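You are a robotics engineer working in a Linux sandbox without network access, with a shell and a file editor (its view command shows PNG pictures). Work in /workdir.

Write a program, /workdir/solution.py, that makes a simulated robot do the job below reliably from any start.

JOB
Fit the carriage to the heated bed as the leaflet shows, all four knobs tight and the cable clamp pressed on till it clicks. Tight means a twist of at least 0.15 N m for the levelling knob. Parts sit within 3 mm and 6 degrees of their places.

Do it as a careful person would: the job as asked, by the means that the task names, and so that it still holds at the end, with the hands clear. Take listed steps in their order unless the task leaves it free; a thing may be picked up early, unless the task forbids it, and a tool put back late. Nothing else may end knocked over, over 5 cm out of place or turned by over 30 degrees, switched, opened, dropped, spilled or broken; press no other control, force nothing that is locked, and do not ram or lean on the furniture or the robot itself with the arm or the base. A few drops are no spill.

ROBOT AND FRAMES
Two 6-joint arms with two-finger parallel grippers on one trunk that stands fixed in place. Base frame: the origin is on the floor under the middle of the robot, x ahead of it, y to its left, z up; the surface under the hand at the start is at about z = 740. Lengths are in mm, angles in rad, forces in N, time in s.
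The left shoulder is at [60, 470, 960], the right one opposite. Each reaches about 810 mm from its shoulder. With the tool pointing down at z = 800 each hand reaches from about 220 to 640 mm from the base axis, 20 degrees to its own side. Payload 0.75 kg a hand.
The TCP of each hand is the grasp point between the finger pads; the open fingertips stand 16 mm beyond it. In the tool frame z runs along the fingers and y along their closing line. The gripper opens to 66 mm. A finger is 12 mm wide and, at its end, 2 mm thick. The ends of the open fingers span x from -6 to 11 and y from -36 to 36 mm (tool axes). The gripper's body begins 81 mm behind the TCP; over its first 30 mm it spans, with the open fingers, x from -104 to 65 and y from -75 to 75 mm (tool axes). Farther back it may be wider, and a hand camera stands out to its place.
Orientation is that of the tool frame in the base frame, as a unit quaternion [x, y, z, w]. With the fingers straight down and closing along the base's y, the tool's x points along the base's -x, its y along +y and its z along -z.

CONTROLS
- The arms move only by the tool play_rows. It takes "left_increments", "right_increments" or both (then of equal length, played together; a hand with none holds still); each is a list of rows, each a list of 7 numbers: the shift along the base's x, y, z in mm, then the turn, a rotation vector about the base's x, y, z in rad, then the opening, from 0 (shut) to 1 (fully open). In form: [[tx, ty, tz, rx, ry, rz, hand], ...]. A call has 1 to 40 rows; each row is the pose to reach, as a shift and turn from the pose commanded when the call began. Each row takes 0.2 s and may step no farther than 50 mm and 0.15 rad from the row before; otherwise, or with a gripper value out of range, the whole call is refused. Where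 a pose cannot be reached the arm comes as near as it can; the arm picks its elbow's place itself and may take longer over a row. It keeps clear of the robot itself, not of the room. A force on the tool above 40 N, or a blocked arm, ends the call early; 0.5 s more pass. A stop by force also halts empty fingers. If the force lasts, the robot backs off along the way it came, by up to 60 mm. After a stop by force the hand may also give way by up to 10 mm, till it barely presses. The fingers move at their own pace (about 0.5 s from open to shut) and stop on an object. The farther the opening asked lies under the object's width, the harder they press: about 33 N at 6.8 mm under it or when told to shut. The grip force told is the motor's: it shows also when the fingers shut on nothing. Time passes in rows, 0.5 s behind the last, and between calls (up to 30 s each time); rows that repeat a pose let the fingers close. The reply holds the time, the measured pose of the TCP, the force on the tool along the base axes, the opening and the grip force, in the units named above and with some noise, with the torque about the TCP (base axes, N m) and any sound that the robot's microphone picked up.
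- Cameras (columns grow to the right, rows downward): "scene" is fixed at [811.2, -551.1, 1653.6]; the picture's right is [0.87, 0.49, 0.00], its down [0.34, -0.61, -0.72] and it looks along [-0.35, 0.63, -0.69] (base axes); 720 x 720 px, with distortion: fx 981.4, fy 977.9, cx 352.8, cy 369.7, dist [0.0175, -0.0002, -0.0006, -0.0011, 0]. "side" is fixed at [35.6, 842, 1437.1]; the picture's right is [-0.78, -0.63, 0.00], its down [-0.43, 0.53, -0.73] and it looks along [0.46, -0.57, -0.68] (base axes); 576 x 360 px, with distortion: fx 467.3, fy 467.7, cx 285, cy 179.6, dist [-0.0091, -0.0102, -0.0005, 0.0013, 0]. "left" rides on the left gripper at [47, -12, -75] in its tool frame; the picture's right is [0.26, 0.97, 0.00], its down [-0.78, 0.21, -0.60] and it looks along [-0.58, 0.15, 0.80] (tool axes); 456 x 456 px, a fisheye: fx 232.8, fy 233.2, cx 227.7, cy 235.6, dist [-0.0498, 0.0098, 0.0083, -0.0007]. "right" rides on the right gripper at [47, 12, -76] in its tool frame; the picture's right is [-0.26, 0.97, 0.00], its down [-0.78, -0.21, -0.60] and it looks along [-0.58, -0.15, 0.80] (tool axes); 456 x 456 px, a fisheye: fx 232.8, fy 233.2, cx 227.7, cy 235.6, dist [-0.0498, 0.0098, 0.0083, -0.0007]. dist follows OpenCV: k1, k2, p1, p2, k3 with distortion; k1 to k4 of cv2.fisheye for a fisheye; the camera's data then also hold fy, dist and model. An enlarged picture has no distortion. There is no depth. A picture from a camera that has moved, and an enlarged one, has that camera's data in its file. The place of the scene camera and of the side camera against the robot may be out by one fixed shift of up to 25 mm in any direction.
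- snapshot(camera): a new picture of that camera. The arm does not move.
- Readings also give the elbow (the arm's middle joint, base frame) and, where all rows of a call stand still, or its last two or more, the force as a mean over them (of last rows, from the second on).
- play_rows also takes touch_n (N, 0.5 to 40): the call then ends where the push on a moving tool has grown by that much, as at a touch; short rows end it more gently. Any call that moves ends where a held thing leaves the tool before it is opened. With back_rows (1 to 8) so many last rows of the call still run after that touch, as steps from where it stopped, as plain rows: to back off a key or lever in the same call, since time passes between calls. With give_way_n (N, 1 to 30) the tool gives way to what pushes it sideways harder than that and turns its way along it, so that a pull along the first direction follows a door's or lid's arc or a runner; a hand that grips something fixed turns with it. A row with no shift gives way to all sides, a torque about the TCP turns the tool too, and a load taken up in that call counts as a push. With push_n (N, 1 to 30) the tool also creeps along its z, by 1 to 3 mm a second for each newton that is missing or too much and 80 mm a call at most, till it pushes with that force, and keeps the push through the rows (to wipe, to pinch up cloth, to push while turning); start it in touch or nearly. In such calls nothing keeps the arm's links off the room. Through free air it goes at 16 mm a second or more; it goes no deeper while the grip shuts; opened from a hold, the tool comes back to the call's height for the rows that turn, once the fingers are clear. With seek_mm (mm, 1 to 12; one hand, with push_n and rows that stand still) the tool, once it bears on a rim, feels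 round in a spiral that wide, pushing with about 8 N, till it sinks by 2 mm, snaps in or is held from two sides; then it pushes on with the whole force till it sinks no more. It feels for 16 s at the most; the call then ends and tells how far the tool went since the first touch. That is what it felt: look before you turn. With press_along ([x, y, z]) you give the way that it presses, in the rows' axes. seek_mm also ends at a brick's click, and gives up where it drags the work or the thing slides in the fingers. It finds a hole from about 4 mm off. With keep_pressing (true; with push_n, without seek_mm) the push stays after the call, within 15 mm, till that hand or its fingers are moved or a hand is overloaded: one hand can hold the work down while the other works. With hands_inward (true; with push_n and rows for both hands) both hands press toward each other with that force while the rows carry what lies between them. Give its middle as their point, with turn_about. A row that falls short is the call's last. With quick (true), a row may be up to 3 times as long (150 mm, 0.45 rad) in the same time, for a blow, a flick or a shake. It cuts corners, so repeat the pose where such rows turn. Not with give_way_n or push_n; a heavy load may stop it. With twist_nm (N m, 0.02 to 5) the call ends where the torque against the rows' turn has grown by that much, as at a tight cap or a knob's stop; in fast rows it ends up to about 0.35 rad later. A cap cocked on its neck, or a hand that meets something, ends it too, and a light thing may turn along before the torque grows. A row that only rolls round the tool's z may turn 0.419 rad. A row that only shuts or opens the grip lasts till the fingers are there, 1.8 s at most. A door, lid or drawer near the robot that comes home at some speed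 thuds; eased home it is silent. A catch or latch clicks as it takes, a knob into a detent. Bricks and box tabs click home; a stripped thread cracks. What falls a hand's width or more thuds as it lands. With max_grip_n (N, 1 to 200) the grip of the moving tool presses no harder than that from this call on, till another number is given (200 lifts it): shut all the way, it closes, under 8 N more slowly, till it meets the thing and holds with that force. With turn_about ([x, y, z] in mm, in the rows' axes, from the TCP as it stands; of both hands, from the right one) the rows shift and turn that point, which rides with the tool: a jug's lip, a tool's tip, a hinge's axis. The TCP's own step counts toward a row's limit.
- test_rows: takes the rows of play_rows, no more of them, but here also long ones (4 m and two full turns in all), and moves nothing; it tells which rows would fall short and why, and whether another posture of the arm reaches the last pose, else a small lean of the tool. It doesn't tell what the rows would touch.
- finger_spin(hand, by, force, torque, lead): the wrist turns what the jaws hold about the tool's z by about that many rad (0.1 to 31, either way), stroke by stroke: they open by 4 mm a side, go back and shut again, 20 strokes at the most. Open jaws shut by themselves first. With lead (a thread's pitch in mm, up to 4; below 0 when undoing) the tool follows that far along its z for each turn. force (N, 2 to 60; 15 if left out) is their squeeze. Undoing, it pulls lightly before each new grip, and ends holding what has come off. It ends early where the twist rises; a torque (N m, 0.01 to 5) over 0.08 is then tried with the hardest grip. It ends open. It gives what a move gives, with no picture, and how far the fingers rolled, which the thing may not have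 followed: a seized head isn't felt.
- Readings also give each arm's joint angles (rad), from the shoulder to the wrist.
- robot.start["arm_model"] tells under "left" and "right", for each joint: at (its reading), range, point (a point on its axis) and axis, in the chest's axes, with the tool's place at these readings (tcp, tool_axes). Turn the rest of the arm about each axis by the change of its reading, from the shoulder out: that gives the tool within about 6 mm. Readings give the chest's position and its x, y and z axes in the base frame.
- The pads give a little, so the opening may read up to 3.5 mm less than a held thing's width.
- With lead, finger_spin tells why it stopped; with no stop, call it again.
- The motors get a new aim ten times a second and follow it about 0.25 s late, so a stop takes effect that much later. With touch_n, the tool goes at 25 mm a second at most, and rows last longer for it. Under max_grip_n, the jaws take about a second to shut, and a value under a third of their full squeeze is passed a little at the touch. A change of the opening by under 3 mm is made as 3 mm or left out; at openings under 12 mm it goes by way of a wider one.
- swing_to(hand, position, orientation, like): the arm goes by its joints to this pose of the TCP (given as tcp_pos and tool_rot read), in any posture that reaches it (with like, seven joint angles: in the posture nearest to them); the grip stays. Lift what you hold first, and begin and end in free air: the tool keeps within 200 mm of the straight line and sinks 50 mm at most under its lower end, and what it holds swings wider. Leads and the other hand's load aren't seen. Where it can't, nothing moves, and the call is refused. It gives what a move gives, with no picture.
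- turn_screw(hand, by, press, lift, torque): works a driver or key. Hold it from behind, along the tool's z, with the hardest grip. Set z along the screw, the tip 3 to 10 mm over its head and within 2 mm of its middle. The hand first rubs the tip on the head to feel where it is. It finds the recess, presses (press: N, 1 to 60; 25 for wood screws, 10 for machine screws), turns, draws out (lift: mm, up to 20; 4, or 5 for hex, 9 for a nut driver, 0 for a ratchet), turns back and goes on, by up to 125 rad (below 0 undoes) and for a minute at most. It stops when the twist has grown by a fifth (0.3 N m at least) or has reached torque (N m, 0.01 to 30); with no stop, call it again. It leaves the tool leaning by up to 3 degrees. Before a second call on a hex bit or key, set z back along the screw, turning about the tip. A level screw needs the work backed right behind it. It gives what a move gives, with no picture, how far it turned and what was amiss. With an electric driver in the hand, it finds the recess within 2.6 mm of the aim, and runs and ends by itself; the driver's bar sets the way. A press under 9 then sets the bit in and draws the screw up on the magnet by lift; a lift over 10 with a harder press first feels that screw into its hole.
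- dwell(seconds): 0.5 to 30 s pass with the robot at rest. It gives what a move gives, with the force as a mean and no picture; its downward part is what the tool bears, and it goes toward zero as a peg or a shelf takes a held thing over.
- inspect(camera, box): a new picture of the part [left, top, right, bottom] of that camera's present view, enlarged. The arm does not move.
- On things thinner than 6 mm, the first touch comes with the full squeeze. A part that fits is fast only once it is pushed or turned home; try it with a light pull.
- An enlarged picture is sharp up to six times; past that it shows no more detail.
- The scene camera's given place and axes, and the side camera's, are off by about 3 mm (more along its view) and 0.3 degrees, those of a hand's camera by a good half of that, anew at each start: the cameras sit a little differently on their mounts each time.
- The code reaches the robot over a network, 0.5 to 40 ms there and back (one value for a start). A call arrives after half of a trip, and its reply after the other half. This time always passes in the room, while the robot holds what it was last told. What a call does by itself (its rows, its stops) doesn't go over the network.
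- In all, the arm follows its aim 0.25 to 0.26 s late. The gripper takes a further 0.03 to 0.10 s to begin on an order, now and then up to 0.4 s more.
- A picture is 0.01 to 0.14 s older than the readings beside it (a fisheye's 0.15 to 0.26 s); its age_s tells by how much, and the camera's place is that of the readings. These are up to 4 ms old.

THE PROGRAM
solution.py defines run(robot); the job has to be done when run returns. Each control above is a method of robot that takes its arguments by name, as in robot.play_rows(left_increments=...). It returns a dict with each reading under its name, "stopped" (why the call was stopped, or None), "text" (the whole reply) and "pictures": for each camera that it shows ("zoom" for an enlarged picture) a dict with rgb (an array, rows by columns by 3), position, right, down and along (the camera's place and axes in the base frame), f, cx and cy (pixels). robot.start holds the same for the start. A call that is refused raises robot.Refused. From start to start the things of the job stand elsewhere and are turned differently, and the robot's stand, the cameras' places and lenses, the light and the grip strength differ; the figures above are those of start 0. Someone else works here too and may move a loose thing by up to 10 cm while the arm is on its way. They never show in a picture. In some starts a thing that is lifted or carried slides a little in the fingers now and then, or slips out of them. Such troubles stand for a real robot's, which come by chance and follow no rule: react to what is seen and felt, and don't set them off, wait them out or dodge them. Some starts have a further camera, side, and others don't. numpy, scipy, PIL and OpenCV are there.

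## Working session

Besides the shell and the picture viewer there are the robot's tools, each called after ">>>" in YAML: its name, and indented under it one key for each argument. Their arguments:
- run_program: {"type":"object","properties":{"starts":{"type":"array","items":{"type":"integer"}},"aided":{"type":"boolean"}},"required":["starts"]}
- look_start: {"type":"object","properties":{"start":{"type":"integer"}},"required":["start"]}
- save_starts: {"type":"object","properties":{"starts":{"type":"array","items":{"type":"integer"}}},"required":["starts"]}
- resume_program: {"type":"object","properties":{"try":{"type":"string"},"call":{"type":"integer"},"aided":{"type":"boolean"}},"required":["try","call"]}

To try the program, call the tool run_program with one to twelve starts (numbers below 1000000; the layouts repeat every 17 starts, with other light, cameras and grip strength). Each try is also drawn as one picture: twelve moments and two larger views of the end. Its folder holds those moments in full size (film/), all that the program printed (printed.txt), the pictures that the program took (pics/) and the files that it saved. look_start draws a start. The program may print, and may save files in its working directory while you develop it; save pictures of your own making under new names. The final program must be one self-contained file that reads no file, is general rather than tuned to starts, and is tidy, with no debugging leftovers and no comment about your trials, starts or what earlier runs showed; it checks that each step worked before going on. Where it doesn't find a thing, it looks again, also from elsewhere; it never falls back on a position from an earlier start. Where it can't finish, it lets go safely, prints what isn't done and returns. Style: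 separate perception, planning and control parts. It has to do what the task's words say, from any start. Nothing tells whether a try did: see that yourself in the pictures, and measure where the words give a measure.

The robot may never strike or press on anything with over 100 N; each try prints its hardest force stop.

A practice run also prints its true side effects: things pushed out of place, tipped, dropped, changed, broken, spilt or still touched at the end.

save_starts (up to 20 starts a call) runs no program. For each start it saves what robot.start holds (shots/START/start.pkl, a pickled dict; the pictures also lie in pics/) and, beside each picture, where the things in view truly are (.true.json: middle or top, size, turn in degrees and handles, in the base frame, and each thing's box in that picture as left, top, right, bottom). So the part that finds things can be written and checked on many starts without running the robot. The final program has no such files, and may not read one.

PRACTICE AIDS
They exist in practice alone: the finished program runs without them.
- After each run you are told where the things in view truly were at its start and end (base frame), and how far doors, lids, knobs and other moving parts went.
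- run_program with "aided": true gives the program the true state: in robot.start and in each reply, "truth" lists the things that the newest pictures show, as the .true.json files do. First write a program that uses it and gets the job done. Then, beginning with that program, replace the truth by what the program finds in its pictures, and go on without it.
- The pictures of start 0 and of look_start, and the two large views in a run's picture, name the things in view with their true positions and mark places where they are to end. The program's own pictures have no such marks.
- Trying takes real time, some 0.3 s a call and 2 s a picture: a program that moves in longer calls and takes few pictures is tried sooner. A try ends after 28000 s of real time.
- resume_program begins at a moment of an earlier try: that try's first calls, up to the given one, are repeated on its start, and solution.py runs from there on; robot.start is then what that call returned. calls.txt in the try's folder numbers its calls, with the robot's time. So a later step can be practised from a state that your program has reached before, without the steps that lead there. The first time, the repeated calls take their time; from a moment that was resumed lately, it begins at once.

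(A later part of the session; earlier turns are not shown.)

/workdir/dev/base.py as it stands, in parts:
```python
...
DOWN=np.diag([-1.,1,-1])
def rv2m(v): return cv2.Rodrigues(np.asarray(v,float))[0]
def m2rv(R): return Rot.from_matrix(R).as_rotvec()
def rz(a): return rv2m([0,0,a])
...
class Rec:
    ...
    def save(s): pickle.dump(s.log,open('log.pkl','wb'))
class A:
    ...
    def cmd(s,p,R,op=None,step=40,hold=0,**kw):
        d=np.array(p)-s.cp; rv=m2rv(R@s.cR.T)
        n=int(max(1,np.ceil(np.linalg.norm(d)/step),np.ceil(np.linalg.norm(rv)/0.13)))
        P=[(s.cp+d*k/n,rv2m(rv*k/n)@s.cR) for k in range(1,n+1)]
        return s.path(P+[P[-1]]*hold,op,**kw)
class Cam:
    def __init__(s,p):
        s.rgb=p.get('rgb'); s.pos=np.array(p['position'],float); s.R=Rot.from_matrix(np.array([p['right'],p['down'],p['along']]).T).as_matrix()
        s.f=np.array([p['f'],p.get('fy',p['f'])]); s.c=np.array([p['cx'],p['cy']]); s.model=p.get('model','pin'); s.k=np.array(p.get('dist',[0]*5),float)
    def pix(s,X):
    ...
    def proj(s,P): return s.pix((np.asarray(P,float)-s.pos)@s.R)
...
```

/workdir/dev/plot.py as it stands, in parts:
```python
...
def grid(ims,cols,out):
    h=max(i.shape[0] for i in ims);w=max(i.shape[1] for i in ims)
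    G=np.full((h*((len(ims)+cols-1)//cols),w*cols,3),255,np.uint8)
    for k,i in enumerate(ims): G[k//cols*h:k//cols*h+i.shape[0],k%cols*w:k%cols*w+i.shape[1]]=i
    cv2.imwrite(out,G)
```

View /workdir/v/a.png

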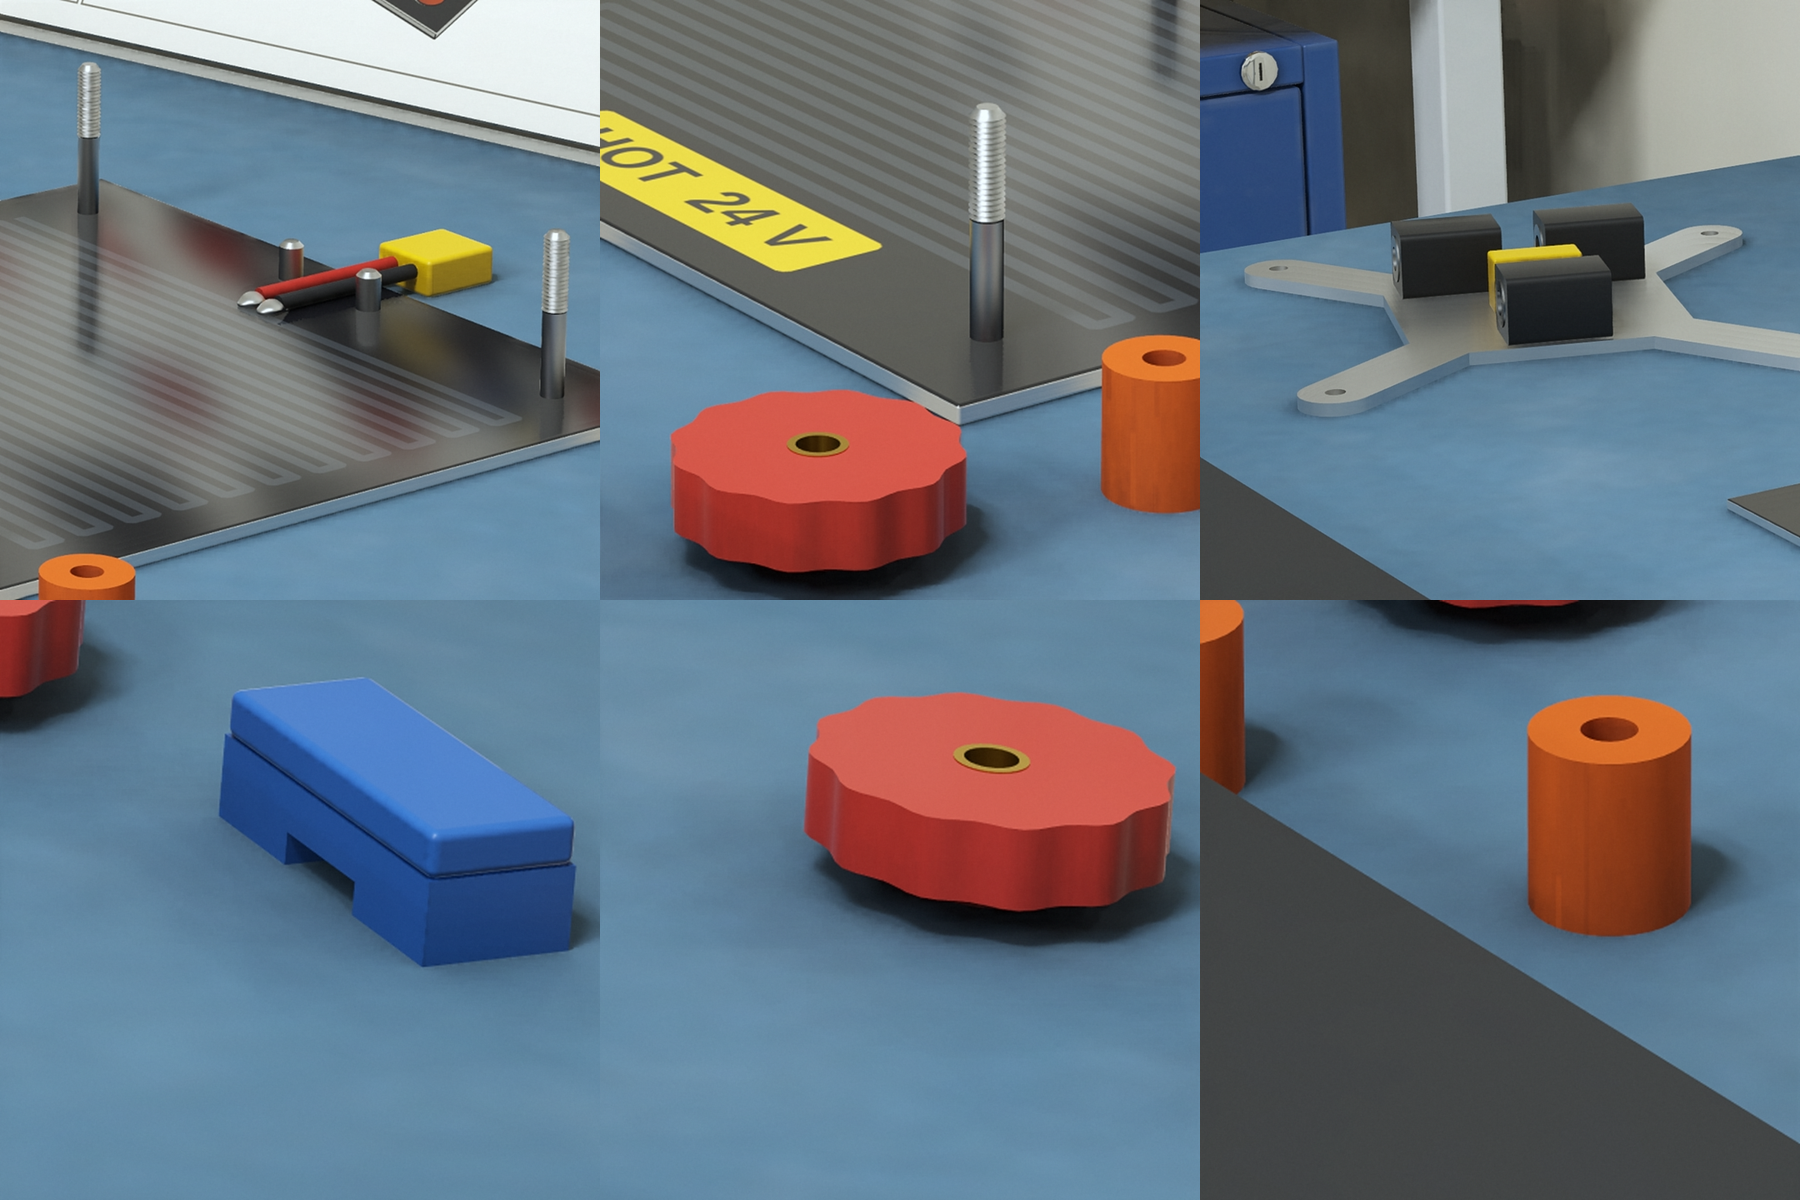

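View /workdir/v/b.png

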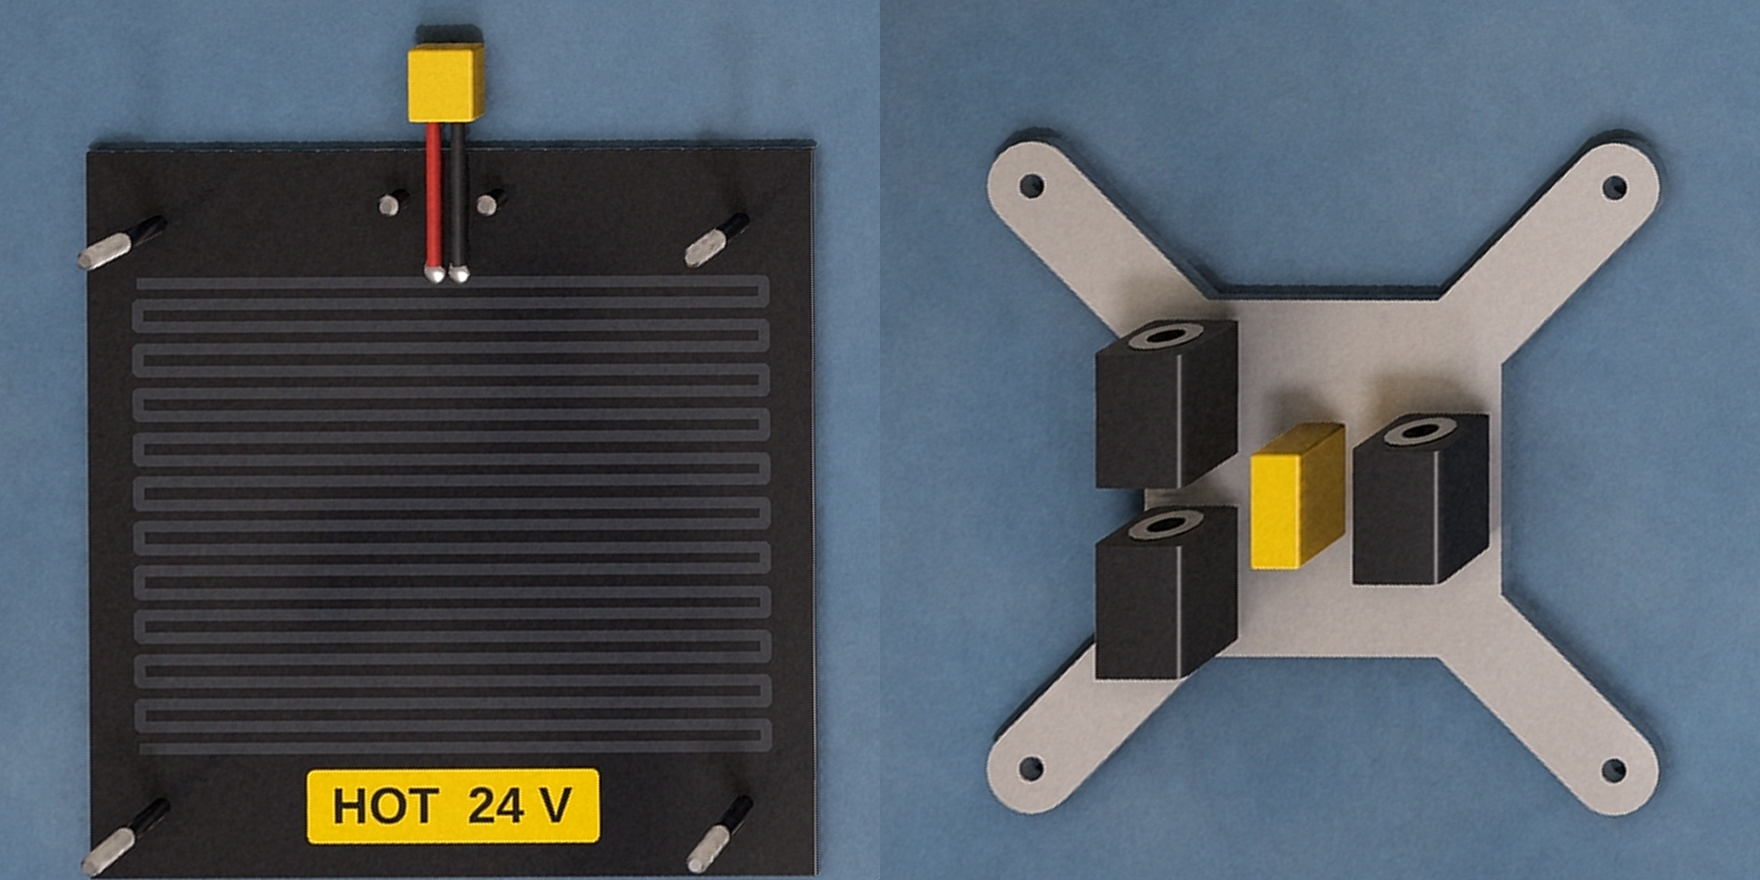

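```bash
cd /workdir; cat > dev/e3.py <<'E'
def run(robot0):
    robot=Rec(robot0); a=A(robot,'left')
    T={t['name']:t for t in robot.start['truth']}
    t=T['heated bed']; RB=rz(np.radians(t['yaw'])); B=np.array(t['centre'])+RB@[0,-13,0]; B[2]=740
    def snap(): robot.snapshot(camera='left')
    def zoom(P,h):
        c=Cam(robot.snapshot(camera='left')['pictures']['left']); u=np.clip(c.proj(P),h,456-h); robot.inspect(camera='left',box=[int(u[0]-h),int(u[1]-h),int(u[0]-h)+2*h,int(u[1]-h)+2*h])
    a.cmd(B+[30,0,200],DOWN,1,hold=1); zoom(B,85)
    a.cmd(B+[30,0,130],DOWN,1,hold=1); zoom(B+RB@[0,-60,3],60);zoom(B+RB@[60,-60,3],45);zoom(B+RB@[-60,-60,3],45)
    a.cmd(B+[100,0,110],DOWN,1,hold=1); zoom(B+RB@[0,70,3],50);zoom(B+RB@[60,60,3],45);zoom(B+RB@[-60,60,3],45)
    for sx,sy in ((1,1),(-1,1),(-1,-1),(1,-1)):
        P=B+RB@[72*sx,72*sy,0]
        yaw=np.arctan2(*(P-B)[1::-1])
        R=rz(np.clip(yaw,-2.2,2.2))@DOWN
        a.cmd(P+[0,0,130],R,0.6,hold=1); snap()
        a.cmd(P+[0,0,100],R,hold=1); snap()
        a.cmd(P+[0,0,75],R,hold=1); snap()
        for d in ([8,0,0],[-8,0,0],[0,8,0],[0,-8,0]):
            a.cmd(P+[0,0,75]+d,R); a.cmd(P+[0,0,75],R,hold=1); snap()
        a.cmd(P+[0,0,130],R)
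    for ax,an in (([0,1,0],-.4),([0,1,0],.3),([1,0,0],.4),([1,0,0],-.4),([0,0,1],1.5),([0,0,1],-1.5)):
        a.cmd(B+[0,0,150],rv2m(np.array(ax)*an)@DOWN,1,hold=1); snap()
    for P in ([350,130,900],[420,100,860],[400,500,900],[300,300,1000],[300,300,850]):
        a.cmd(P,DOWN,1,hold=1); snap()
    robot.save()
E
cat dev/base.py dev/e3.py > solution.py
```

```text
(no output)
```

>>> run_program:
  starts: [4,9,11]
  aided: true

```text
start 4: the program ran to its end; ended at 76 s after 115 calls; force stops 0; side effects: none; picture: runs/006_start4/film.png
truly, at the start (base frame, mm): heated bed middle [456.0, 311.0, 758.0], turned -88.0 degrees; bed carriage middle [420.0, 532.0, 752.0], turned -95.0 degrees; silicone spacer middle [342.0, 135.0, 749.0], turned -110.0 degrees; silicone spacer middle [386.0, 85.0, 749.0], turned -102.0 degrees; silicone spacer middle [314.0, 52.0, 749.0], turned -105.0 degrees; silicone spacer middle [379.0, -49.0, 749.0], turned -78.0 degrees; cable clamp middle [463.0, -22.0, 747.0], turned -76.0 degrees; levelling knob middle [438.0, 138.0, 747.0], turned -92.0 degrees; levelling knob middle [457.0, 63.0, 747.0], turned -87.0 degrees; levelling knob middle [531.0, 146.0, 747.0], turned -114.0 degrees; levelling knob middle [526.0, 42.0, 747.0], turned -91.0 degrees; leaflet middle [744.0, 220.0, 873.0], turned -83.0 degrees; terminal block middle [370.0, -280.0, 750.0], turned -90.0 degrees; plug-in relay middle [370.0, -335.0, 751.0], turned -90.0 degrees; plug-in relay middle [370.0, -390.0, 751.0], turned -90.0 degrees
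truly, at the end (base frame, mm): heated bed middle [456.0, 311.0, 758.0], turned -88.0 degrees; bed carriage middle [420.0, 532.0, 752.0], turned -95.0 degrees; silicone spacer middle [342.0, 135.0, 749.0], turned -110.0 degrees; silicone spacer middle [386.0, 85.0, 749.0], turned -102.0 degrees; silicone spacer middle [314.0, 52.0, 749.0], turned -105.0 degrees; silicone spacer middle [379.0, -49.0, 749.0], turned -78.0 degrees; cable clamp middle [463.0, -22.0, 747.0], turned -76.0 degrees; levelling knob middle [438.0, 138.0, 747.0], turned -92.0 degrees; levelling knob middle [457.0, 63.0, 747.0], turned -87.0 degrees; levelling knob middle [531.0, 146.0, 747.0], turned -114.0 degrees; levelling knob middle [526.0, 42.0, 747.0], turned -91.0 degrees; terminal block middle [370.0, -280.0, 750.0], turned -90.0 degrees; plug-in relay middle [370.0, -335.0, 751.0], turned -90.0 degrees; plug-in relay middle [370.0, -390.0, 751.0], turned -90.0 degrees

start 9: the program ran to its end; ended at 78 s after 115 calls; force stops 0; side effects: none; picture: runs/006_start9/film.png
truly, at the start (base frame, mm): heated bed middle [421.0, 270.0, 758.0], turned -96.0 degrees; bed carriage middle [425.0, 541.0, 752.0], turned -73.0 degrees; silicone spacer middle [314.0, 137.0, 749.0], turned -69.0 degrees; silicone spacer middle [314.0, 91.0, 749.0], turned -64.0 degrees; silicone spacer middle [421.0, -15.0, 749.0], turned -75.0 degrees; silicone spacer middle [383.0, 67.0, 749.0], turned -61.0 degrees; cable clamp middle [514.0, 29.0, 747.0], turned -110.0 degrees; levelling knob middle [424.0, 116.0, 747.0], turned -76.0 degrees; levelling knob middle [437.0, 59.0, 747.0], turned -89.0 degrees; levelling knob middle [500.0, 119.0, 747.0], turned -94.0 degrees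; levelling knob middle [562.0, 115.0, 747.0], turned -110.0 degrees; terminal block middle [370.0, -280.0, 750.0], turned -90.0 degrees; plug-in relay middle [370.0, -335.0, 751.0], turned -90.0 degrees; leaflet middle [759.0, 292.0, 873.0], turned -77.0 degrees; plug-in relay middle [370.0, -390.0, 751.0], turned -90.0 degrees; main board middle [490.0, -370.0, 752.0], turned -90.0 degrees
truly, at the end (base frame, mm): heated bed middle [421.0, 270.0, 758.0], turned -96.0 degrees; bed carriage middle [425.0, 541.0, 752.0], turned -73.0 degrees; silicone spacer middle [314.0, 137.0, 749.0], turned -69.0 degrees; silicone spacer middle [314.0, 91.0, 749.0], turned -64.0 degrees; silicone spacer middle [421.0, -15.0, 749.0], turned -75.0 degrees; silicone spacer middle [383.0, 67.0, 749.0], turned -61.0 degrees; cable clamp middle [514.0, 29.0, 747.0], turned -110.0 degrees; levelling knob middle [424.0, 116.0, 747.0], turned -76.0 degrees; levelling knob middle [437.0, 59.0, 747.0], turned -89.0 degrees; levelling knob middle [500.0, 119.0, 747.0], turned -94.0 degrees; levelling knob middle [562.0, 115.0, 747.0], turned -110.0 degrees; terminal block middle [370.0, -280.0, 750.0], turned -90.0 degrees; plug-in relay middle [370.0, -335.0, 751.0], turned -90.0 degrees; plug-in relay middle [370.0, -390.0, 751.0], turned -90.0 degrees; main board middle [490.0, -370.0, 752.0], turned -90.0 degrees

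start 11: the program ran to its end; ended at 78 s after 115 calls; force stops 0; side effects: none; picture: runs/006_start11/film.png
truly, at the start (base frame, mm): heated bed middle [416.0, 296.0, 758.0], turned -101.0 degrees; bed carriage middle [398.0, 541.0, 752.0], turned -102.0 degrees; silicone spacer middle [497.0, 68.0, 749.0], turned -92.0 degrees; silicone spacer middle [352.0, 57.0, 749.0], turned -83.0 degrees; silicone spacer middle [418.0, 7.0, 749.0], turned -113.0 degrees; silicone spacer middle [291.0, -67.0, 749.0], turned -77.0 degrees; cable clamp middle [593.0, -49.0, 747.0], turned -125.0 degrees; levelling knob middle [433.0, 110.0, 747.0], turned -76.0 degrees; levelling knob middle [421.0, 53.0, 747.0], turned -88.0 degrees; levelling knob middle [628.0, 143.0, 747.0], turned -74.0 degrees; levelling knob middle [552.0, 118.0, 747.0], turned -86.0 degrees; terminal block middle [370.0, -280.0, 750.0], turned -90.0 degrees; plug-in relay middle [370.0, -335.0, 751.0], turned -90.0 degrees
truly, at the end (base frame, mm): heated bed middle [416.0, 296.0, 758.0], turned -101.0 degrees; bed carriage middle [398.0, 541.0, 752.0], turned -102.0 degrees; silicone spacer middle [497.0, 68.0, 749.0], turned -92.0 degrees; silicone spacer middle [352.0, 57.0, 749.0], turned -83.0 degrees; silicone spacer middle [418.0, 7.0, 749.0], turned -113.0 degrees; silicone spacer middle [291.0, -67.0, 749.0], turned -77.0 degrees; cable clamp middle [593.0, -49.0, 747.0], turned -125.0 degrees; levelling knob middle [433.0, 110.0, 747.0], turned -76.0 degrees; levelling knob middle [421.0, 53.0, 747.0], turned -88.0 degrees; levelling knob middle [628.0, 143.0, 747.0], turned -74.0 degrees; levelling knob middle [552.0, 118.0, 747.0], turned -86.0 degrees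; terminal block middle [370.0, -280.0, 750.0], turned -90.0 degrees; plug-in relay middle [370.0, -335.0, 751.0], turned -90.0 degrees
```

```bash
cd /workdir/dev; cat > fit.py <<'E'
from base import *
class Edges:
    """points, tangent, side (towards brighter in channel), channel, group"""
    def __init__(s): s.P=[];s.T=[];s.N=[];s.W=[];s.G=[]
    def line(s,a,b,n,w,g,step=3.):
        a=np.array(a,float);b=np.array(b,float);L=np.linalg.norm(b-a);k=max(1,int(L/step))
        for t in (np.arange(k)+.5)/k: s.P.append(a+(b-a)*t);s.T.append((b-a)/L);s.N.append(np.array(n,float));s.W.append(w);s.G.append(g)
    def circle(s,c,r,sign,w,g,n=24,a0=0,a1=2*np.pi):
        for a in a0+(a1-a0)*(np.arange(n)+.5)/n:
            u=np.array([np.cos(a),np.sin(a),0]); s.P.append(np.array(c)+r*u);s.T.append([-u[1],u[0],0]);s.N.append(sign*u);s.W.append(w);s.G.append(g)
    def done(s):
        for k in 'PTNW': setattr(s,k,np.array(getattr(s,k),float))
        s.G=np.array(s.G); return s
def measure(cam,img,E,R,t,sel,rng,thr):
    P=E.P[sel]@R.T+t; u=cam.pix(P); tan=cam.pix(P+.1*E.T[sel]@R.T)-u; tan/=np.linalg.norm(tan,axis=1)[:,None]+1e-12
    n=np.c_[-tan[:,1],tan[:,0]]; sd=((cam.pix(P+.1*E.N[sel]@R.T)-u)*n).sum(1)*10; n*=np.sign(sd)[:,None]; sc=np.abs(sd)
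    rp=np.clip(rng[sel]*sc,1.5,60); K=int(np.ceil(rp.max()*2))+4; off=np.arange(-K,K+1)*.5
    prof=0
    for a in (-1,0,1):
        m=(u[:,None]+off[None,:,None]*n[:,None]+a*tan[:,None]).astype(np.float32)
        prof=prof+(cv2.remap(img,m[...,0],m[...,1],cv2.INTER_LINEAR,borderValue=(np.nan,)*3)*E.W[sel][:,None]).sum(-1)/3
    g=np.nan_to_num(prof[:,4:]-prof[:,:-4]); off=off[2:-2]
    peak=(g[:,1:-1]>=g[:,2:])&(g[:,1:-1]>g[:,:-2])&(np.abs(off[1:-1])<=rp[:,None])
    score=np.where(peak,g[:,1:-1]*(1-.5*np.abs(off[1:-1])/rp[:,None]),0); k=score.argmax(1)+1; i=np.arange(len(k))
    a,b,c=g[i,k-1],g[i,k],g[i,k+1]; d=off[k]+.5*np.clip(.5*(a-c)/(a-2*b+c-1e-9),-1,1)
    ok=(score.max(1)>0)&(b>thr[sel])&(P[:,2]>0)&(u>3).all(1)&(u<np.array(img.shape[1::-1])-4).all(1)
    return u+d[:,None]*n,n,ok,sc
def refine(cam,E,R,t,stages,thr,mask=None):
    img=cv2.GaussianBlur(cam.rgb.astype(np.float32),(0,0),.6)
    for sel,rng in stages:
        sel=np.where(sel)[0]
        v,n,ok,sc=measure(cam,img,E,R,t,sel,rng,thr)
        if mask is not None:
            vi=np.clip(v.round().astype(int),0,mask.shape[0]-1); ok&=~mask[vi[:,1],vi[:,0]]
        v,n,sc,sel=v[ok],n[ok],sc[ok],sel[ok]
        for it in range(6):
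            Q=E.P[sel]@R.T; P=Q+t; u=cam.pix(P); r=((v-u)*n).sum(1)
            D=np.stack([((cam.pix(P+.01*e)-u)*n).sum(1)*100 for e in np.eye(3)],1); Jm=np.c_[D,np.cross(Q,D)]
            s=max(.15,1.5*np.median(np.abs(r))); w=1/(1+(r/s)**2)**(1 if it<3 else 2)
            H=Jm.T@(Jm*w[:,None])+np.diag([1e-3]*3+[10]*3); d=np.linalg.solve(H,Jm.T@(w*r)); t=t+d[:3]; R=rv2m(d[3:])@R
    return R,t,dict(r=r,w=w,sel=sel,v=v,sc=sc,s=s,cov=np.linalg.inv(H)*s*s)
GRAY=(1/3,1/3,1/3); YEL=(.5,.5,0); BLU=(0,.3,.7)
def bed_edges(g):
    E=Edges(); z=3
    for s,nm in ((1,'p'),(-1,'m')):
        E.line([90*s,-87,z],[90*s,87,z],[s,0,0],BLU,'ex'+nm); E.line([-87,90*s,z],[87,90*s,z],[0,s,0],BLU,'ey'+nm)
        E.line([g['lx'+nm],g['lym']+2,z],[g['lx'+nm],g['lyp']-2,z],[-s,0,0],YEL,'lx'+nm,1.5); E.line([-34,g['ly'+nm],z],[34,g['ly'+nm],z],[0,-s,0],YEL,'ly'+nm,2)
    for k in range(22):
        y=g['y0']-k*g['dy']
        for s in (1,-1): E.line([-72,y+s*g['w']/2,z],[72,y+s*g['w']/2,z],[0,-s,0],GRAY,'t%02d%s'%(k,'+' if s>0 else '-'),8)
        if k<21:
            x=g['txp'] if k%2==0 else g['txm']; o=np.sign(x)
            E.line([x+o*g['w']/2,y,z],[x+o*g['w']/2,y-g['dy'],z],[-o,0,0],GRAY,'to%d'%o,2)
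            E.line([x-o*g['w']/2,y-g['w']/2,z],[x-o*g['w']/2,y-g['dy']+g['w']/2,z],[o,0,0],GRAY,'ti%d'%o,2)
    return E.done()
def show(cam,E,R,t,info,s=2):
    im=cv2.resize(cam.rgb[...,::-1],None,fx=s,fy=s,interpolation=cv2.INTER_CUBIC)
    for u,w in zip(cam.pix(E.P[info['sel']]@R.T+t),info['w']): cv2.circle(im,tuple(np.int32(((u+.5)*s-.5)*16)),16,(0,255,0) if w>.2 else (0,0,255),-1,cv2.LINE_AA,4)
    return im
def coarse(cam,B,RB):
    """template match in a top view"""
    s=.5; n=150; ax=(np.arange(2*n*s)-n*s+.5)/s
    X,Y=np.meshgrid(ax,ax); u=cam.proj(np.stack([X,Y,0*X+3],-1)@RB.T+B).astype(np.float32)
    im=cv2.remap(cam.rgb,u[...,0],u[...,1],cv2.INTER_LINEAR).astype(np.float32)+5
    F=np.dstack([(im[...,2]-im[...,0])/im.sum(-1)])
    best=(-9,)
    ax=(np.arange(220*s)-110*s+.5)/s; X0,Y0=np.meshgrid(ax,ax)
    for a in np.radians(np.arange(-8,9,2)):
      for k in (.92,1,1.08):
        X=(np.cos(a)*X0+np.sin(a)*Y0)/k;Y=(-np.sin(a)*X0+np.cos(a)*Y0)/k
        Tm=np.where((abs(X)<90)&(abs(Y)<90),0,.2); Tm[(abs(X)<36)&(abs(Y+72)<9)]=-.5
        m=cv2.matchTemplate(F,Tm.astype(np.float32),cv2.TM_CCOEFF_NORMED); j=np.unravel_index(m.argmax(),m.shape)
        if m.max()>best[0]: best=(m.max(),a,k,(np.array(j[::-1])-(np.array(m.shape)-1)/2)/s)
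    _,a,k,d=best
    return cam.R.T@RB@rz(a),cam.R.T@(B+RB@np.r_[d,0]-cam.pos)/k
def fit_bed(cam,E,R,t,mask=None,wide=True):
    tr=np.char.startswith(E.G,'t'); thr=np.where(tr,3.,12.); one=np.ones(len(tr))
    st=([(~tr,one*r) for r in (10,8,5,3)] if wide else [])+[(~tr,one*2)]+[(one>0,one*r) for r in (1.8,1.3,1)]
    return refine(cam,E,R,t,st,thr,mask)
G0=dict(lxp=36,lxm=-36,lyp=-63.4,lym=-81.5,y0=57.5,dy=5.52,w=2.7,txp=77.5,txm=-77.5)
def truth_bed(L):
    t=[t for t in L[0][2]['truth'] if t['name']=='heated bed'][0]; RB=rz(np.radians(t['yaw'])); B=np.array(t['centre'])+RB@[0,-13,0]; B[2]=740; return B,RB
E
cat > t1.py <<'E'
from fit import *; from plot import *
g=dict(G0); E=bed_edges(g); ims=[]; res={}
for st in (4,9,11):
    L=pickle.load(open(f'../runs/006_start{st}/log.pkl','rb')); B,RB=truth_bed(L)
    i=[i for i,x in enumerate(L) if x[0]=='inspect'][0]
    c=Cam(L[i-1][2]['pictures']['left']); R,t=coarse(c,B,RB); R,t,info=fit_bed(c,E,R,t); ims.append(show(c,E,R,t,info,1.3))
    c=Cam(L[i][2]['pictures']['zoom']); R2,t2,info=fit_bed(c,E,R,t,wide=False); ims.append(show(c,E,R2,t2,info,1.3))
    print(t,t2,np.degrees(m2rv(R2@R.T)),info['s'],np.degrees(m2rv(c.R@R@RB.T)),c.R@t+c.pos-B)
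    Gs=E.G[info['sel']]
    for k in np.unique(Gs): m=(Gs==k)&(info['w']>.01); res.setdefault(k,[]).append(np.median(info['r'][m]/info['sc'][m]))
print('; '.join(str(k)+str(np.array(v)) for k,v in res.items()))
grid(ims[::2]+ims[1::2],3,'../v/a.png')
E
python3 t1.py
```

```text
[   6.51 -149.79  232.31] [   6.77 -149.18  231.82] [-0.25  0.28  0.15] 0.2903323518180011 [-0.33  2.15 -2.57] [-6.8   1.01  0.87]
[  12.55 -147.82  230.15] [  13.49 -147.28  229.42] [-0.13  0.19  0.11] 0.28508439221379017 [1.85 2.7  0.59] [-8.37  9.25  2.92]
[  15.93 -154.67  240.18] [  16.08 -154.14  239.27] [-0.03  0.17  0.13] 0.27720667410280364 [ 1.36  1.5  -1.46] [-1.73  5.19 -1.62]
exm[0.05 0.03 0.03]; exp[0.05 0.05 0.01]; eym[-0.    0.05  0.06]; eyp[-0.03  0.01  0.01]; lxm[  nan -0.42 -0.4 ]; lxp[-0.02  0.03  0.01]; lym[  nan -0.29 -0.32]; lyp[0.15 0.12 0.05]; t00+[0.1  0.12 0.06]; t00-[-0.29 -0.27 -0.25]; t01+[-0.13 -0.15 -0.14]; t01-[-0.03 -0.   -0.02]; t02+[-0.04 -0.06 -0.03]; t02-[-0.13 -0.13 -0.13]; t03+[-0.15 -0.11 -0.14]; t03-[-0.09 -0.05 -0.07]; t04+[-0.02 -0.01  0.02]; t04-[-0.19 -0.18 -0.21]; t05+[-0.1  -0.07 -0.06]; t05-[-0.12 -0.11 -0.13]; t06+[0.01 0.06 0.03]; t06-[-0.25 -0.23 -0.27]; t07+[-0.07 -0.06 -0.05]; t07-[-0.15 -0.14 -0.16]; t08+[0.04 0.07 0.05]; t08-[-0.27 -0.25 -0.26]; t09+[-0.23 -0.22 -0.22]; t09-[0.01 0.04 0.02]; t10+[0.06 0.09 0.1 ]; t10-[-0.29 -0.25 -0.3 ]; t11+[-0.24 -0.22 -0.21]; t11-[0.03 0.05 0.04]; t12+[0.07 0.08 0.09]; t12-[-0.26 -0.25 -0.27]; t13+[-0.21 -0.21 -0.2 ]; t13-[0.03 0.04 0.02]; t14+[0.08 0.09 0.09]; t14-[-0.26 -0.25 -0.28]; t15+[-0.22 -0.22 -0.23]; t15-[0.05 0.06 0.07]; t16+[-0.12 -0.14 -0.12]; t16-[-0.05 -0.03 -0.03]; t17+[-0.23 -0.23 -0.24]; t17-[0.04 0.08 0.1 ]; t18+[-0.14 -0.11 -0.17]; t18-[-0.03 -0.01 -0.  ]; t19+[-0.24 -0.25 -0.24]; t19-[0.07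 0.1  0.12]; t20+[-0.15 -0.16 -0.19]; t20-[-0.    0.04  0.05]; t21+[-0.25 -0.26 -0.32]; t21-[0.11 0.16 0.15]; ti-1[-0.02 -0.04 -0.02]; ti1[0.23 0.25 0.16]; to-1[-0.2  -0.12 -0.16]; to1[-0.38 -0.27 -0.21]
numpy/_core/fromnumeric.py:3860: RuntimeWarning: Mean of empty slice.
  return _methods._mean(a, axis=axis, dtype=dtype,
numpy/_core/_methods.py:144: RuntimeWarning: invalid value encountered in scalar divide
  ret = ret.dtype.type(ret / rcount)
```

View /workdir/v/a.png

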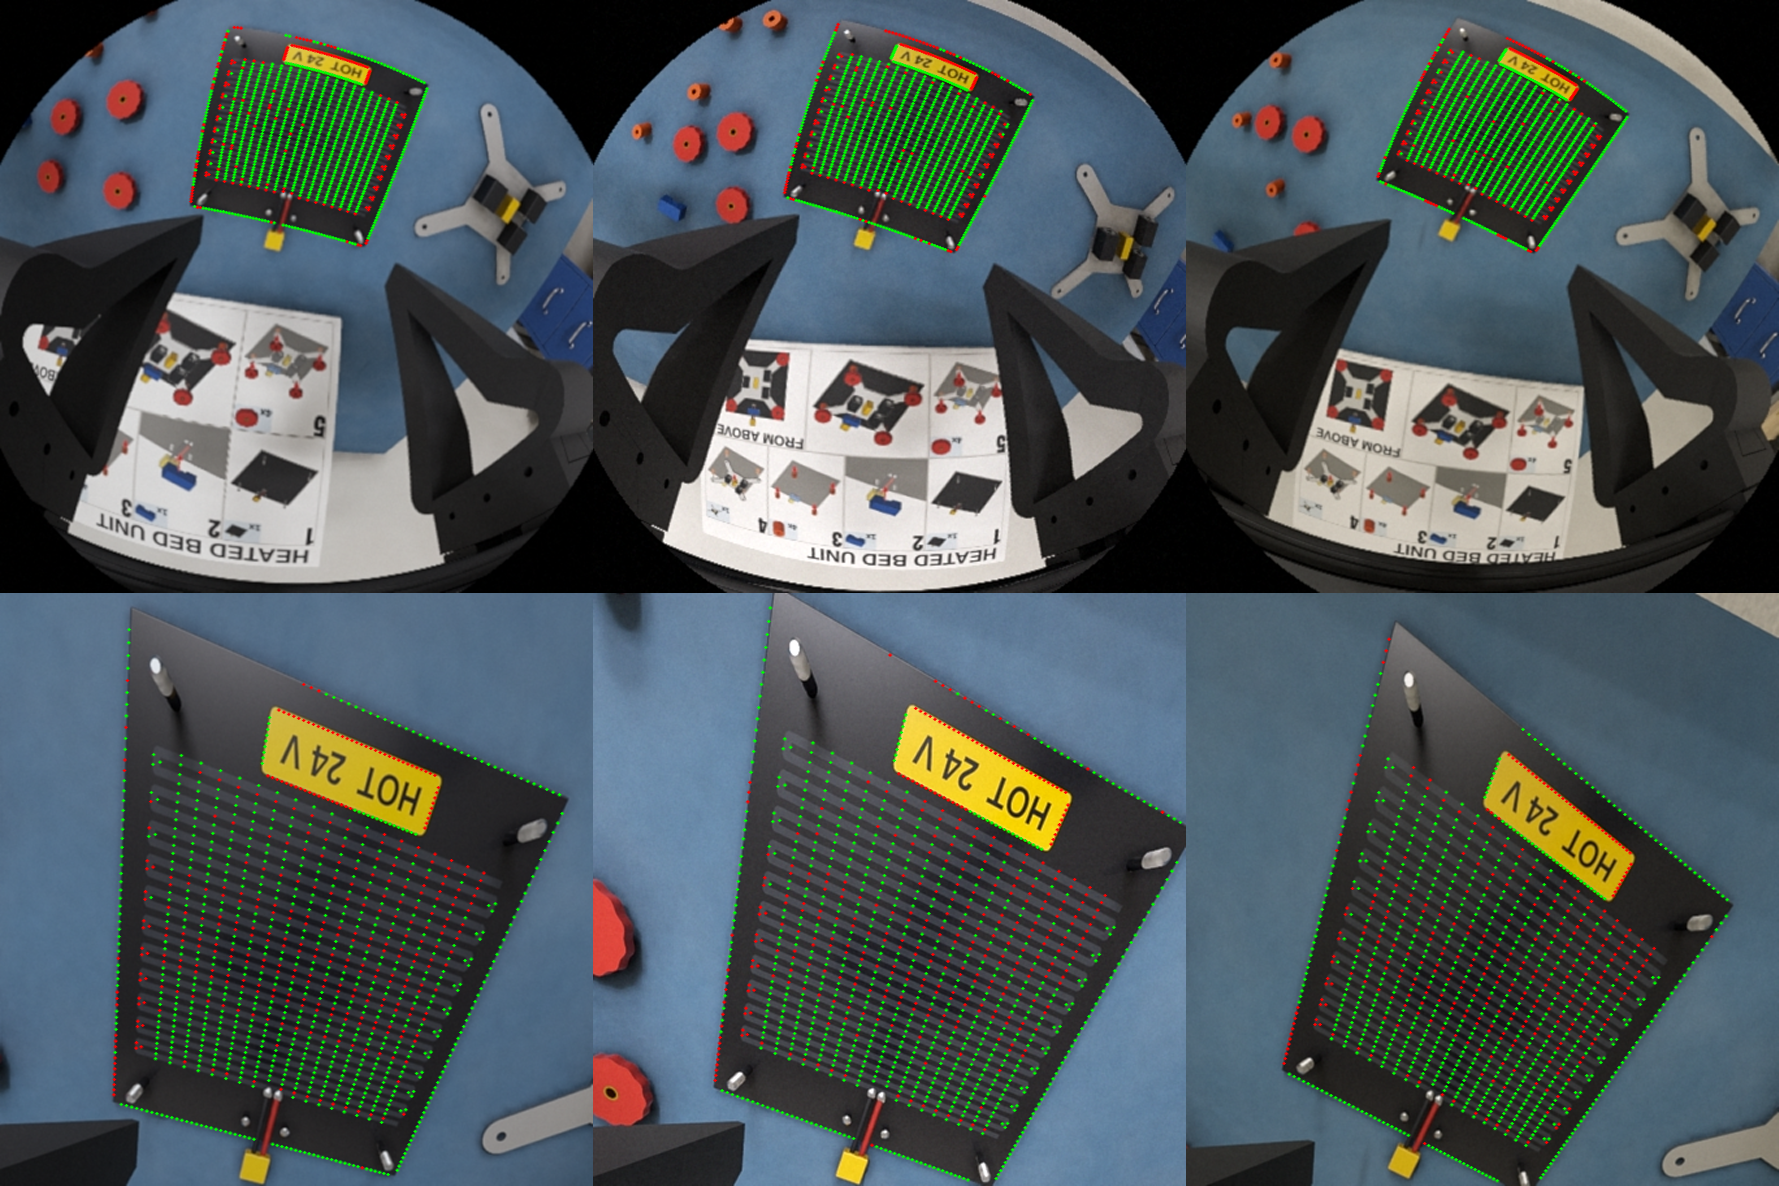

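```bash
cd /workdir/dev; sed -i "s/s.c=np.array(\[p\['cx'\],p\['cy'\]\])/s.c=np.array([p['cx'],p['cy']])-.5/" base.py; cat > t2.py <<'E'
from fit import *; from plot import *
import warnings; warnings.simplefilter('ignore')
g=dict(lxp=36,lxm=-36.35,lyp=-63.5,lym=-81.8,y0=57.5,dy=5.52,w=2.9,txp=77.6,txm=-77.5); E=bed_edges(g); P0=E.P.copy()
V=[]
for st in (4,9,11):
    L=pickle.load(open(f'../runs/006_start{st}/log.pkl','rb')); B,RB=truth_bed(L)
    dR=None
    for i in [i for i,x in enumerate(L) if x[0]=='inspect']:
        c=Cam(L[i-1][2]['pictures']['left'])
        if dR is None: R,t=coarse(c,B,RB); dR=1
        else: R,t=c.R.T@RW,c.R.T@(tW-c.pos)
        R,t,info=fit_bed(c,E,R,t); RW,tW=c.R@R,c.R@t+c.pos
        V.append([c,Cam(L[i][2]['pictures']['zoom']),R,t])
for rep in range(4):
    res={}; D=[]
    for v in V:
        c,z,R,t=v
        R,t,i1=fit_bed(c,E,R,t,wide=False); v[2:]=R,t
        R2,t2,info=fit_bed(z,E,R,t,wide=False)
        Q=E.P[info['sel']][info['w']>.3]; du=(c.pix(Q@R2.T+t2)-c.pix(Q@R.T+t)).mean(0); Qm=Q.mean(0)
        D.append(np.r_[du,R2@Qm+t2-R@Qm-t,np.degrees(m2rv(R2@R.T)),i1['s'],info['s']])
        Gs=E.G[info['sel']]
        for k in np.unique(Gs):
            m=(Gs==k)&(abs(info['r']/info['sc'])<.5)
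            if m.sum()>3: res.setdefault(k,[]).append(np.median(info['r'][m]/info['sc'][m]))
    for k,v in res.items():
        if k[0]!='e': E.P[E.G==k]+=E.N[E.G==k]*np.median(v)
print(np.array(D).mean(0),np.array(D).std(0)); print(np.array(D)[:7])
print({str(k):(round(np.median(v),2),round(np.std(v),2)) for k,v in res.items() if k[0]=='e'})
o={str(k):round(float(E.P[E.G==k][0][int(abs(E.N[E.G==k][0][1])>.5)]),2) for k in res}
print({k:v for k,v in o.items() if not k[1].isdigit()})
c=np.array([(o['t%02d+'%k]+o['t%02d-'%k])/2 for k in range(22)]); w=np.array([(o['t%02d+'%k]-o['t%02d-'%k]) for k in range(22)])
print(c,w,np.polyfit(range(22),c,1)*100,c-np.polyval(np.polyfit(range(22),c,1),range(22))); print(256-c*512/180)
pickle.dump((E,V),open('bedfit.pkl','wb'))
E
python3 t2.py
```

```text
[ 0.04 -0.09 -0.02  0.59 -1.   -0.98 -0.34 -0.13  0.15  0.15] [0.33 0.26 0.33 0.48 0.51 1.32 0.45 0.32 0.   0.01]
[[ 0.   -0.05 -0.    0.34 -0.68 -0.17 -0.11  0.02  0.15  0.15]
 [-0.02 -0.11 -0.04  0.27 -0.48  0.09 -0.1   0.02  0.15  0.15]
 [ 0.04 -0.25  0.1   0.61 -0.96 -0.15  0.08  0.21  0.15  0.15]
 [ 0.05 -0.09 -0.11  0.33 -0.51  0.13 -0.1   0.02  0.15  0.15]
 [ 0.5   0.28  0.26  1.35 -1.74 -3.27 -0.79 -0.5   0.15  0.15]
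 [ 0.19  0.07  0.45  1.15 -1.49 -2.67 -0.84 -0.58  0.15  0.15]
 [ 0.22 -0.03  0.05  0.21 -0.41 -1.75 -0.59 -0.41  0.15  0.15]]
{'exm': (np.float64(0.01), np.float64(0.08)), 'exp': (np.float64(-0.01), np.float64(0.02)), 'eym': (np.float64(0.16), np.float64(0.14)), 'eyp': (np.float64(0.01), np.float64(0.12))}
{'exm': -90.0, 'exp': 90.0, 'eym': -90.0, 'eyp': 90.0, 'lxm': -36.28, 'lxp': 36.14, 'lym': -81.83, 'lyp': -63.59, 'ti-1': -76.23, 'ti1': 76.32, 'to-1': -79.13, 'to1': 79.14}
[ 57.24  52.03  46.42  40.99  35.36  29.91  24.26  18.78  13.15   7.89   2.06  -3.15  -8.98 -14.21 -20.04 -25.24 -30.86 -36.26 -41.87 -47.27 -52.87 -58.26] [2.8  2.8  2.81 2.8  2.81 2.82 2.83 2.88 2.88 2.89 2.89 2.86 2.86 2.83 2.85 2.83 2.83 2.82 2.81 2.81 2.81 2.8 ] [-551.3  5739.05] [-0.15  0.15  0.06  0.14  0.02  0.08 -0.06 -0.02 -0.14  0.12 -0.2   0.1  -0.21  0.06 -0.24  0.06 -0.04  0.07 -0.02  0.08  0.    0.12]
[ 93.18 108.   123.95 139.41 155.43 170.92 187.01 202.58 218.6  233.54 250.13 264.96 281.54 296.43 312.99 327.81 343.77 359.14 375.08 390.47 406.37 421.72]
```

```bash
cd /workdir/dev; cat > t3.py <<'E'
from fit import *; from plot import *
E,V=pickle.load(open('bedfit.pkl','rb')); ims=[]
for c,z,R,t in V[4:7]:
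    R,t,i1=fit_bed(c,E,R,t,wide=False); R2,t2,info=fit_bed(z,E,R,t,wide=False)
    ims+=[show(c,E,R,t,i1,1.3),show(z,E,R2,t2,info,1.3)]
    print(z.f,z.c,c.f,c.c,np.degrees(m2rv(z.R.T@c.R)),np.sqrt(np.diag(info['cov']))*[1,1,1,57,57,57],np.median(abs(info['r'])),np.median(abs(i1['r'])))
grid(ims[::2]+ims[1::2],3,'../v/a.png')
E
python3 t3.py
```

```text
[717.2 717.2] [176.1 667. ] [232.8 233.2] [227.2 235.1] [0. 0. 0.] [4.57 1.   0.76 0.08 0.05 0.04] 0.05229010476491437 0.05459569294379869
[589.4 589.4] [455.8 717.6] [232.8 233.2] [227.2 235.1] [0. 0. 0.] [0.03 0.07 0.09 0.08 0.08 0.06] 0.10800470219872585 0.07759418424857001
[700. 700.] [-118.6  647.8] [232.8 233.2] [227.2 235.1] [0. 0. 0.] [0.06 0.08 0.1  0.18 0.08 0.07] 0.07149397891947032 0.07285809779373698
```

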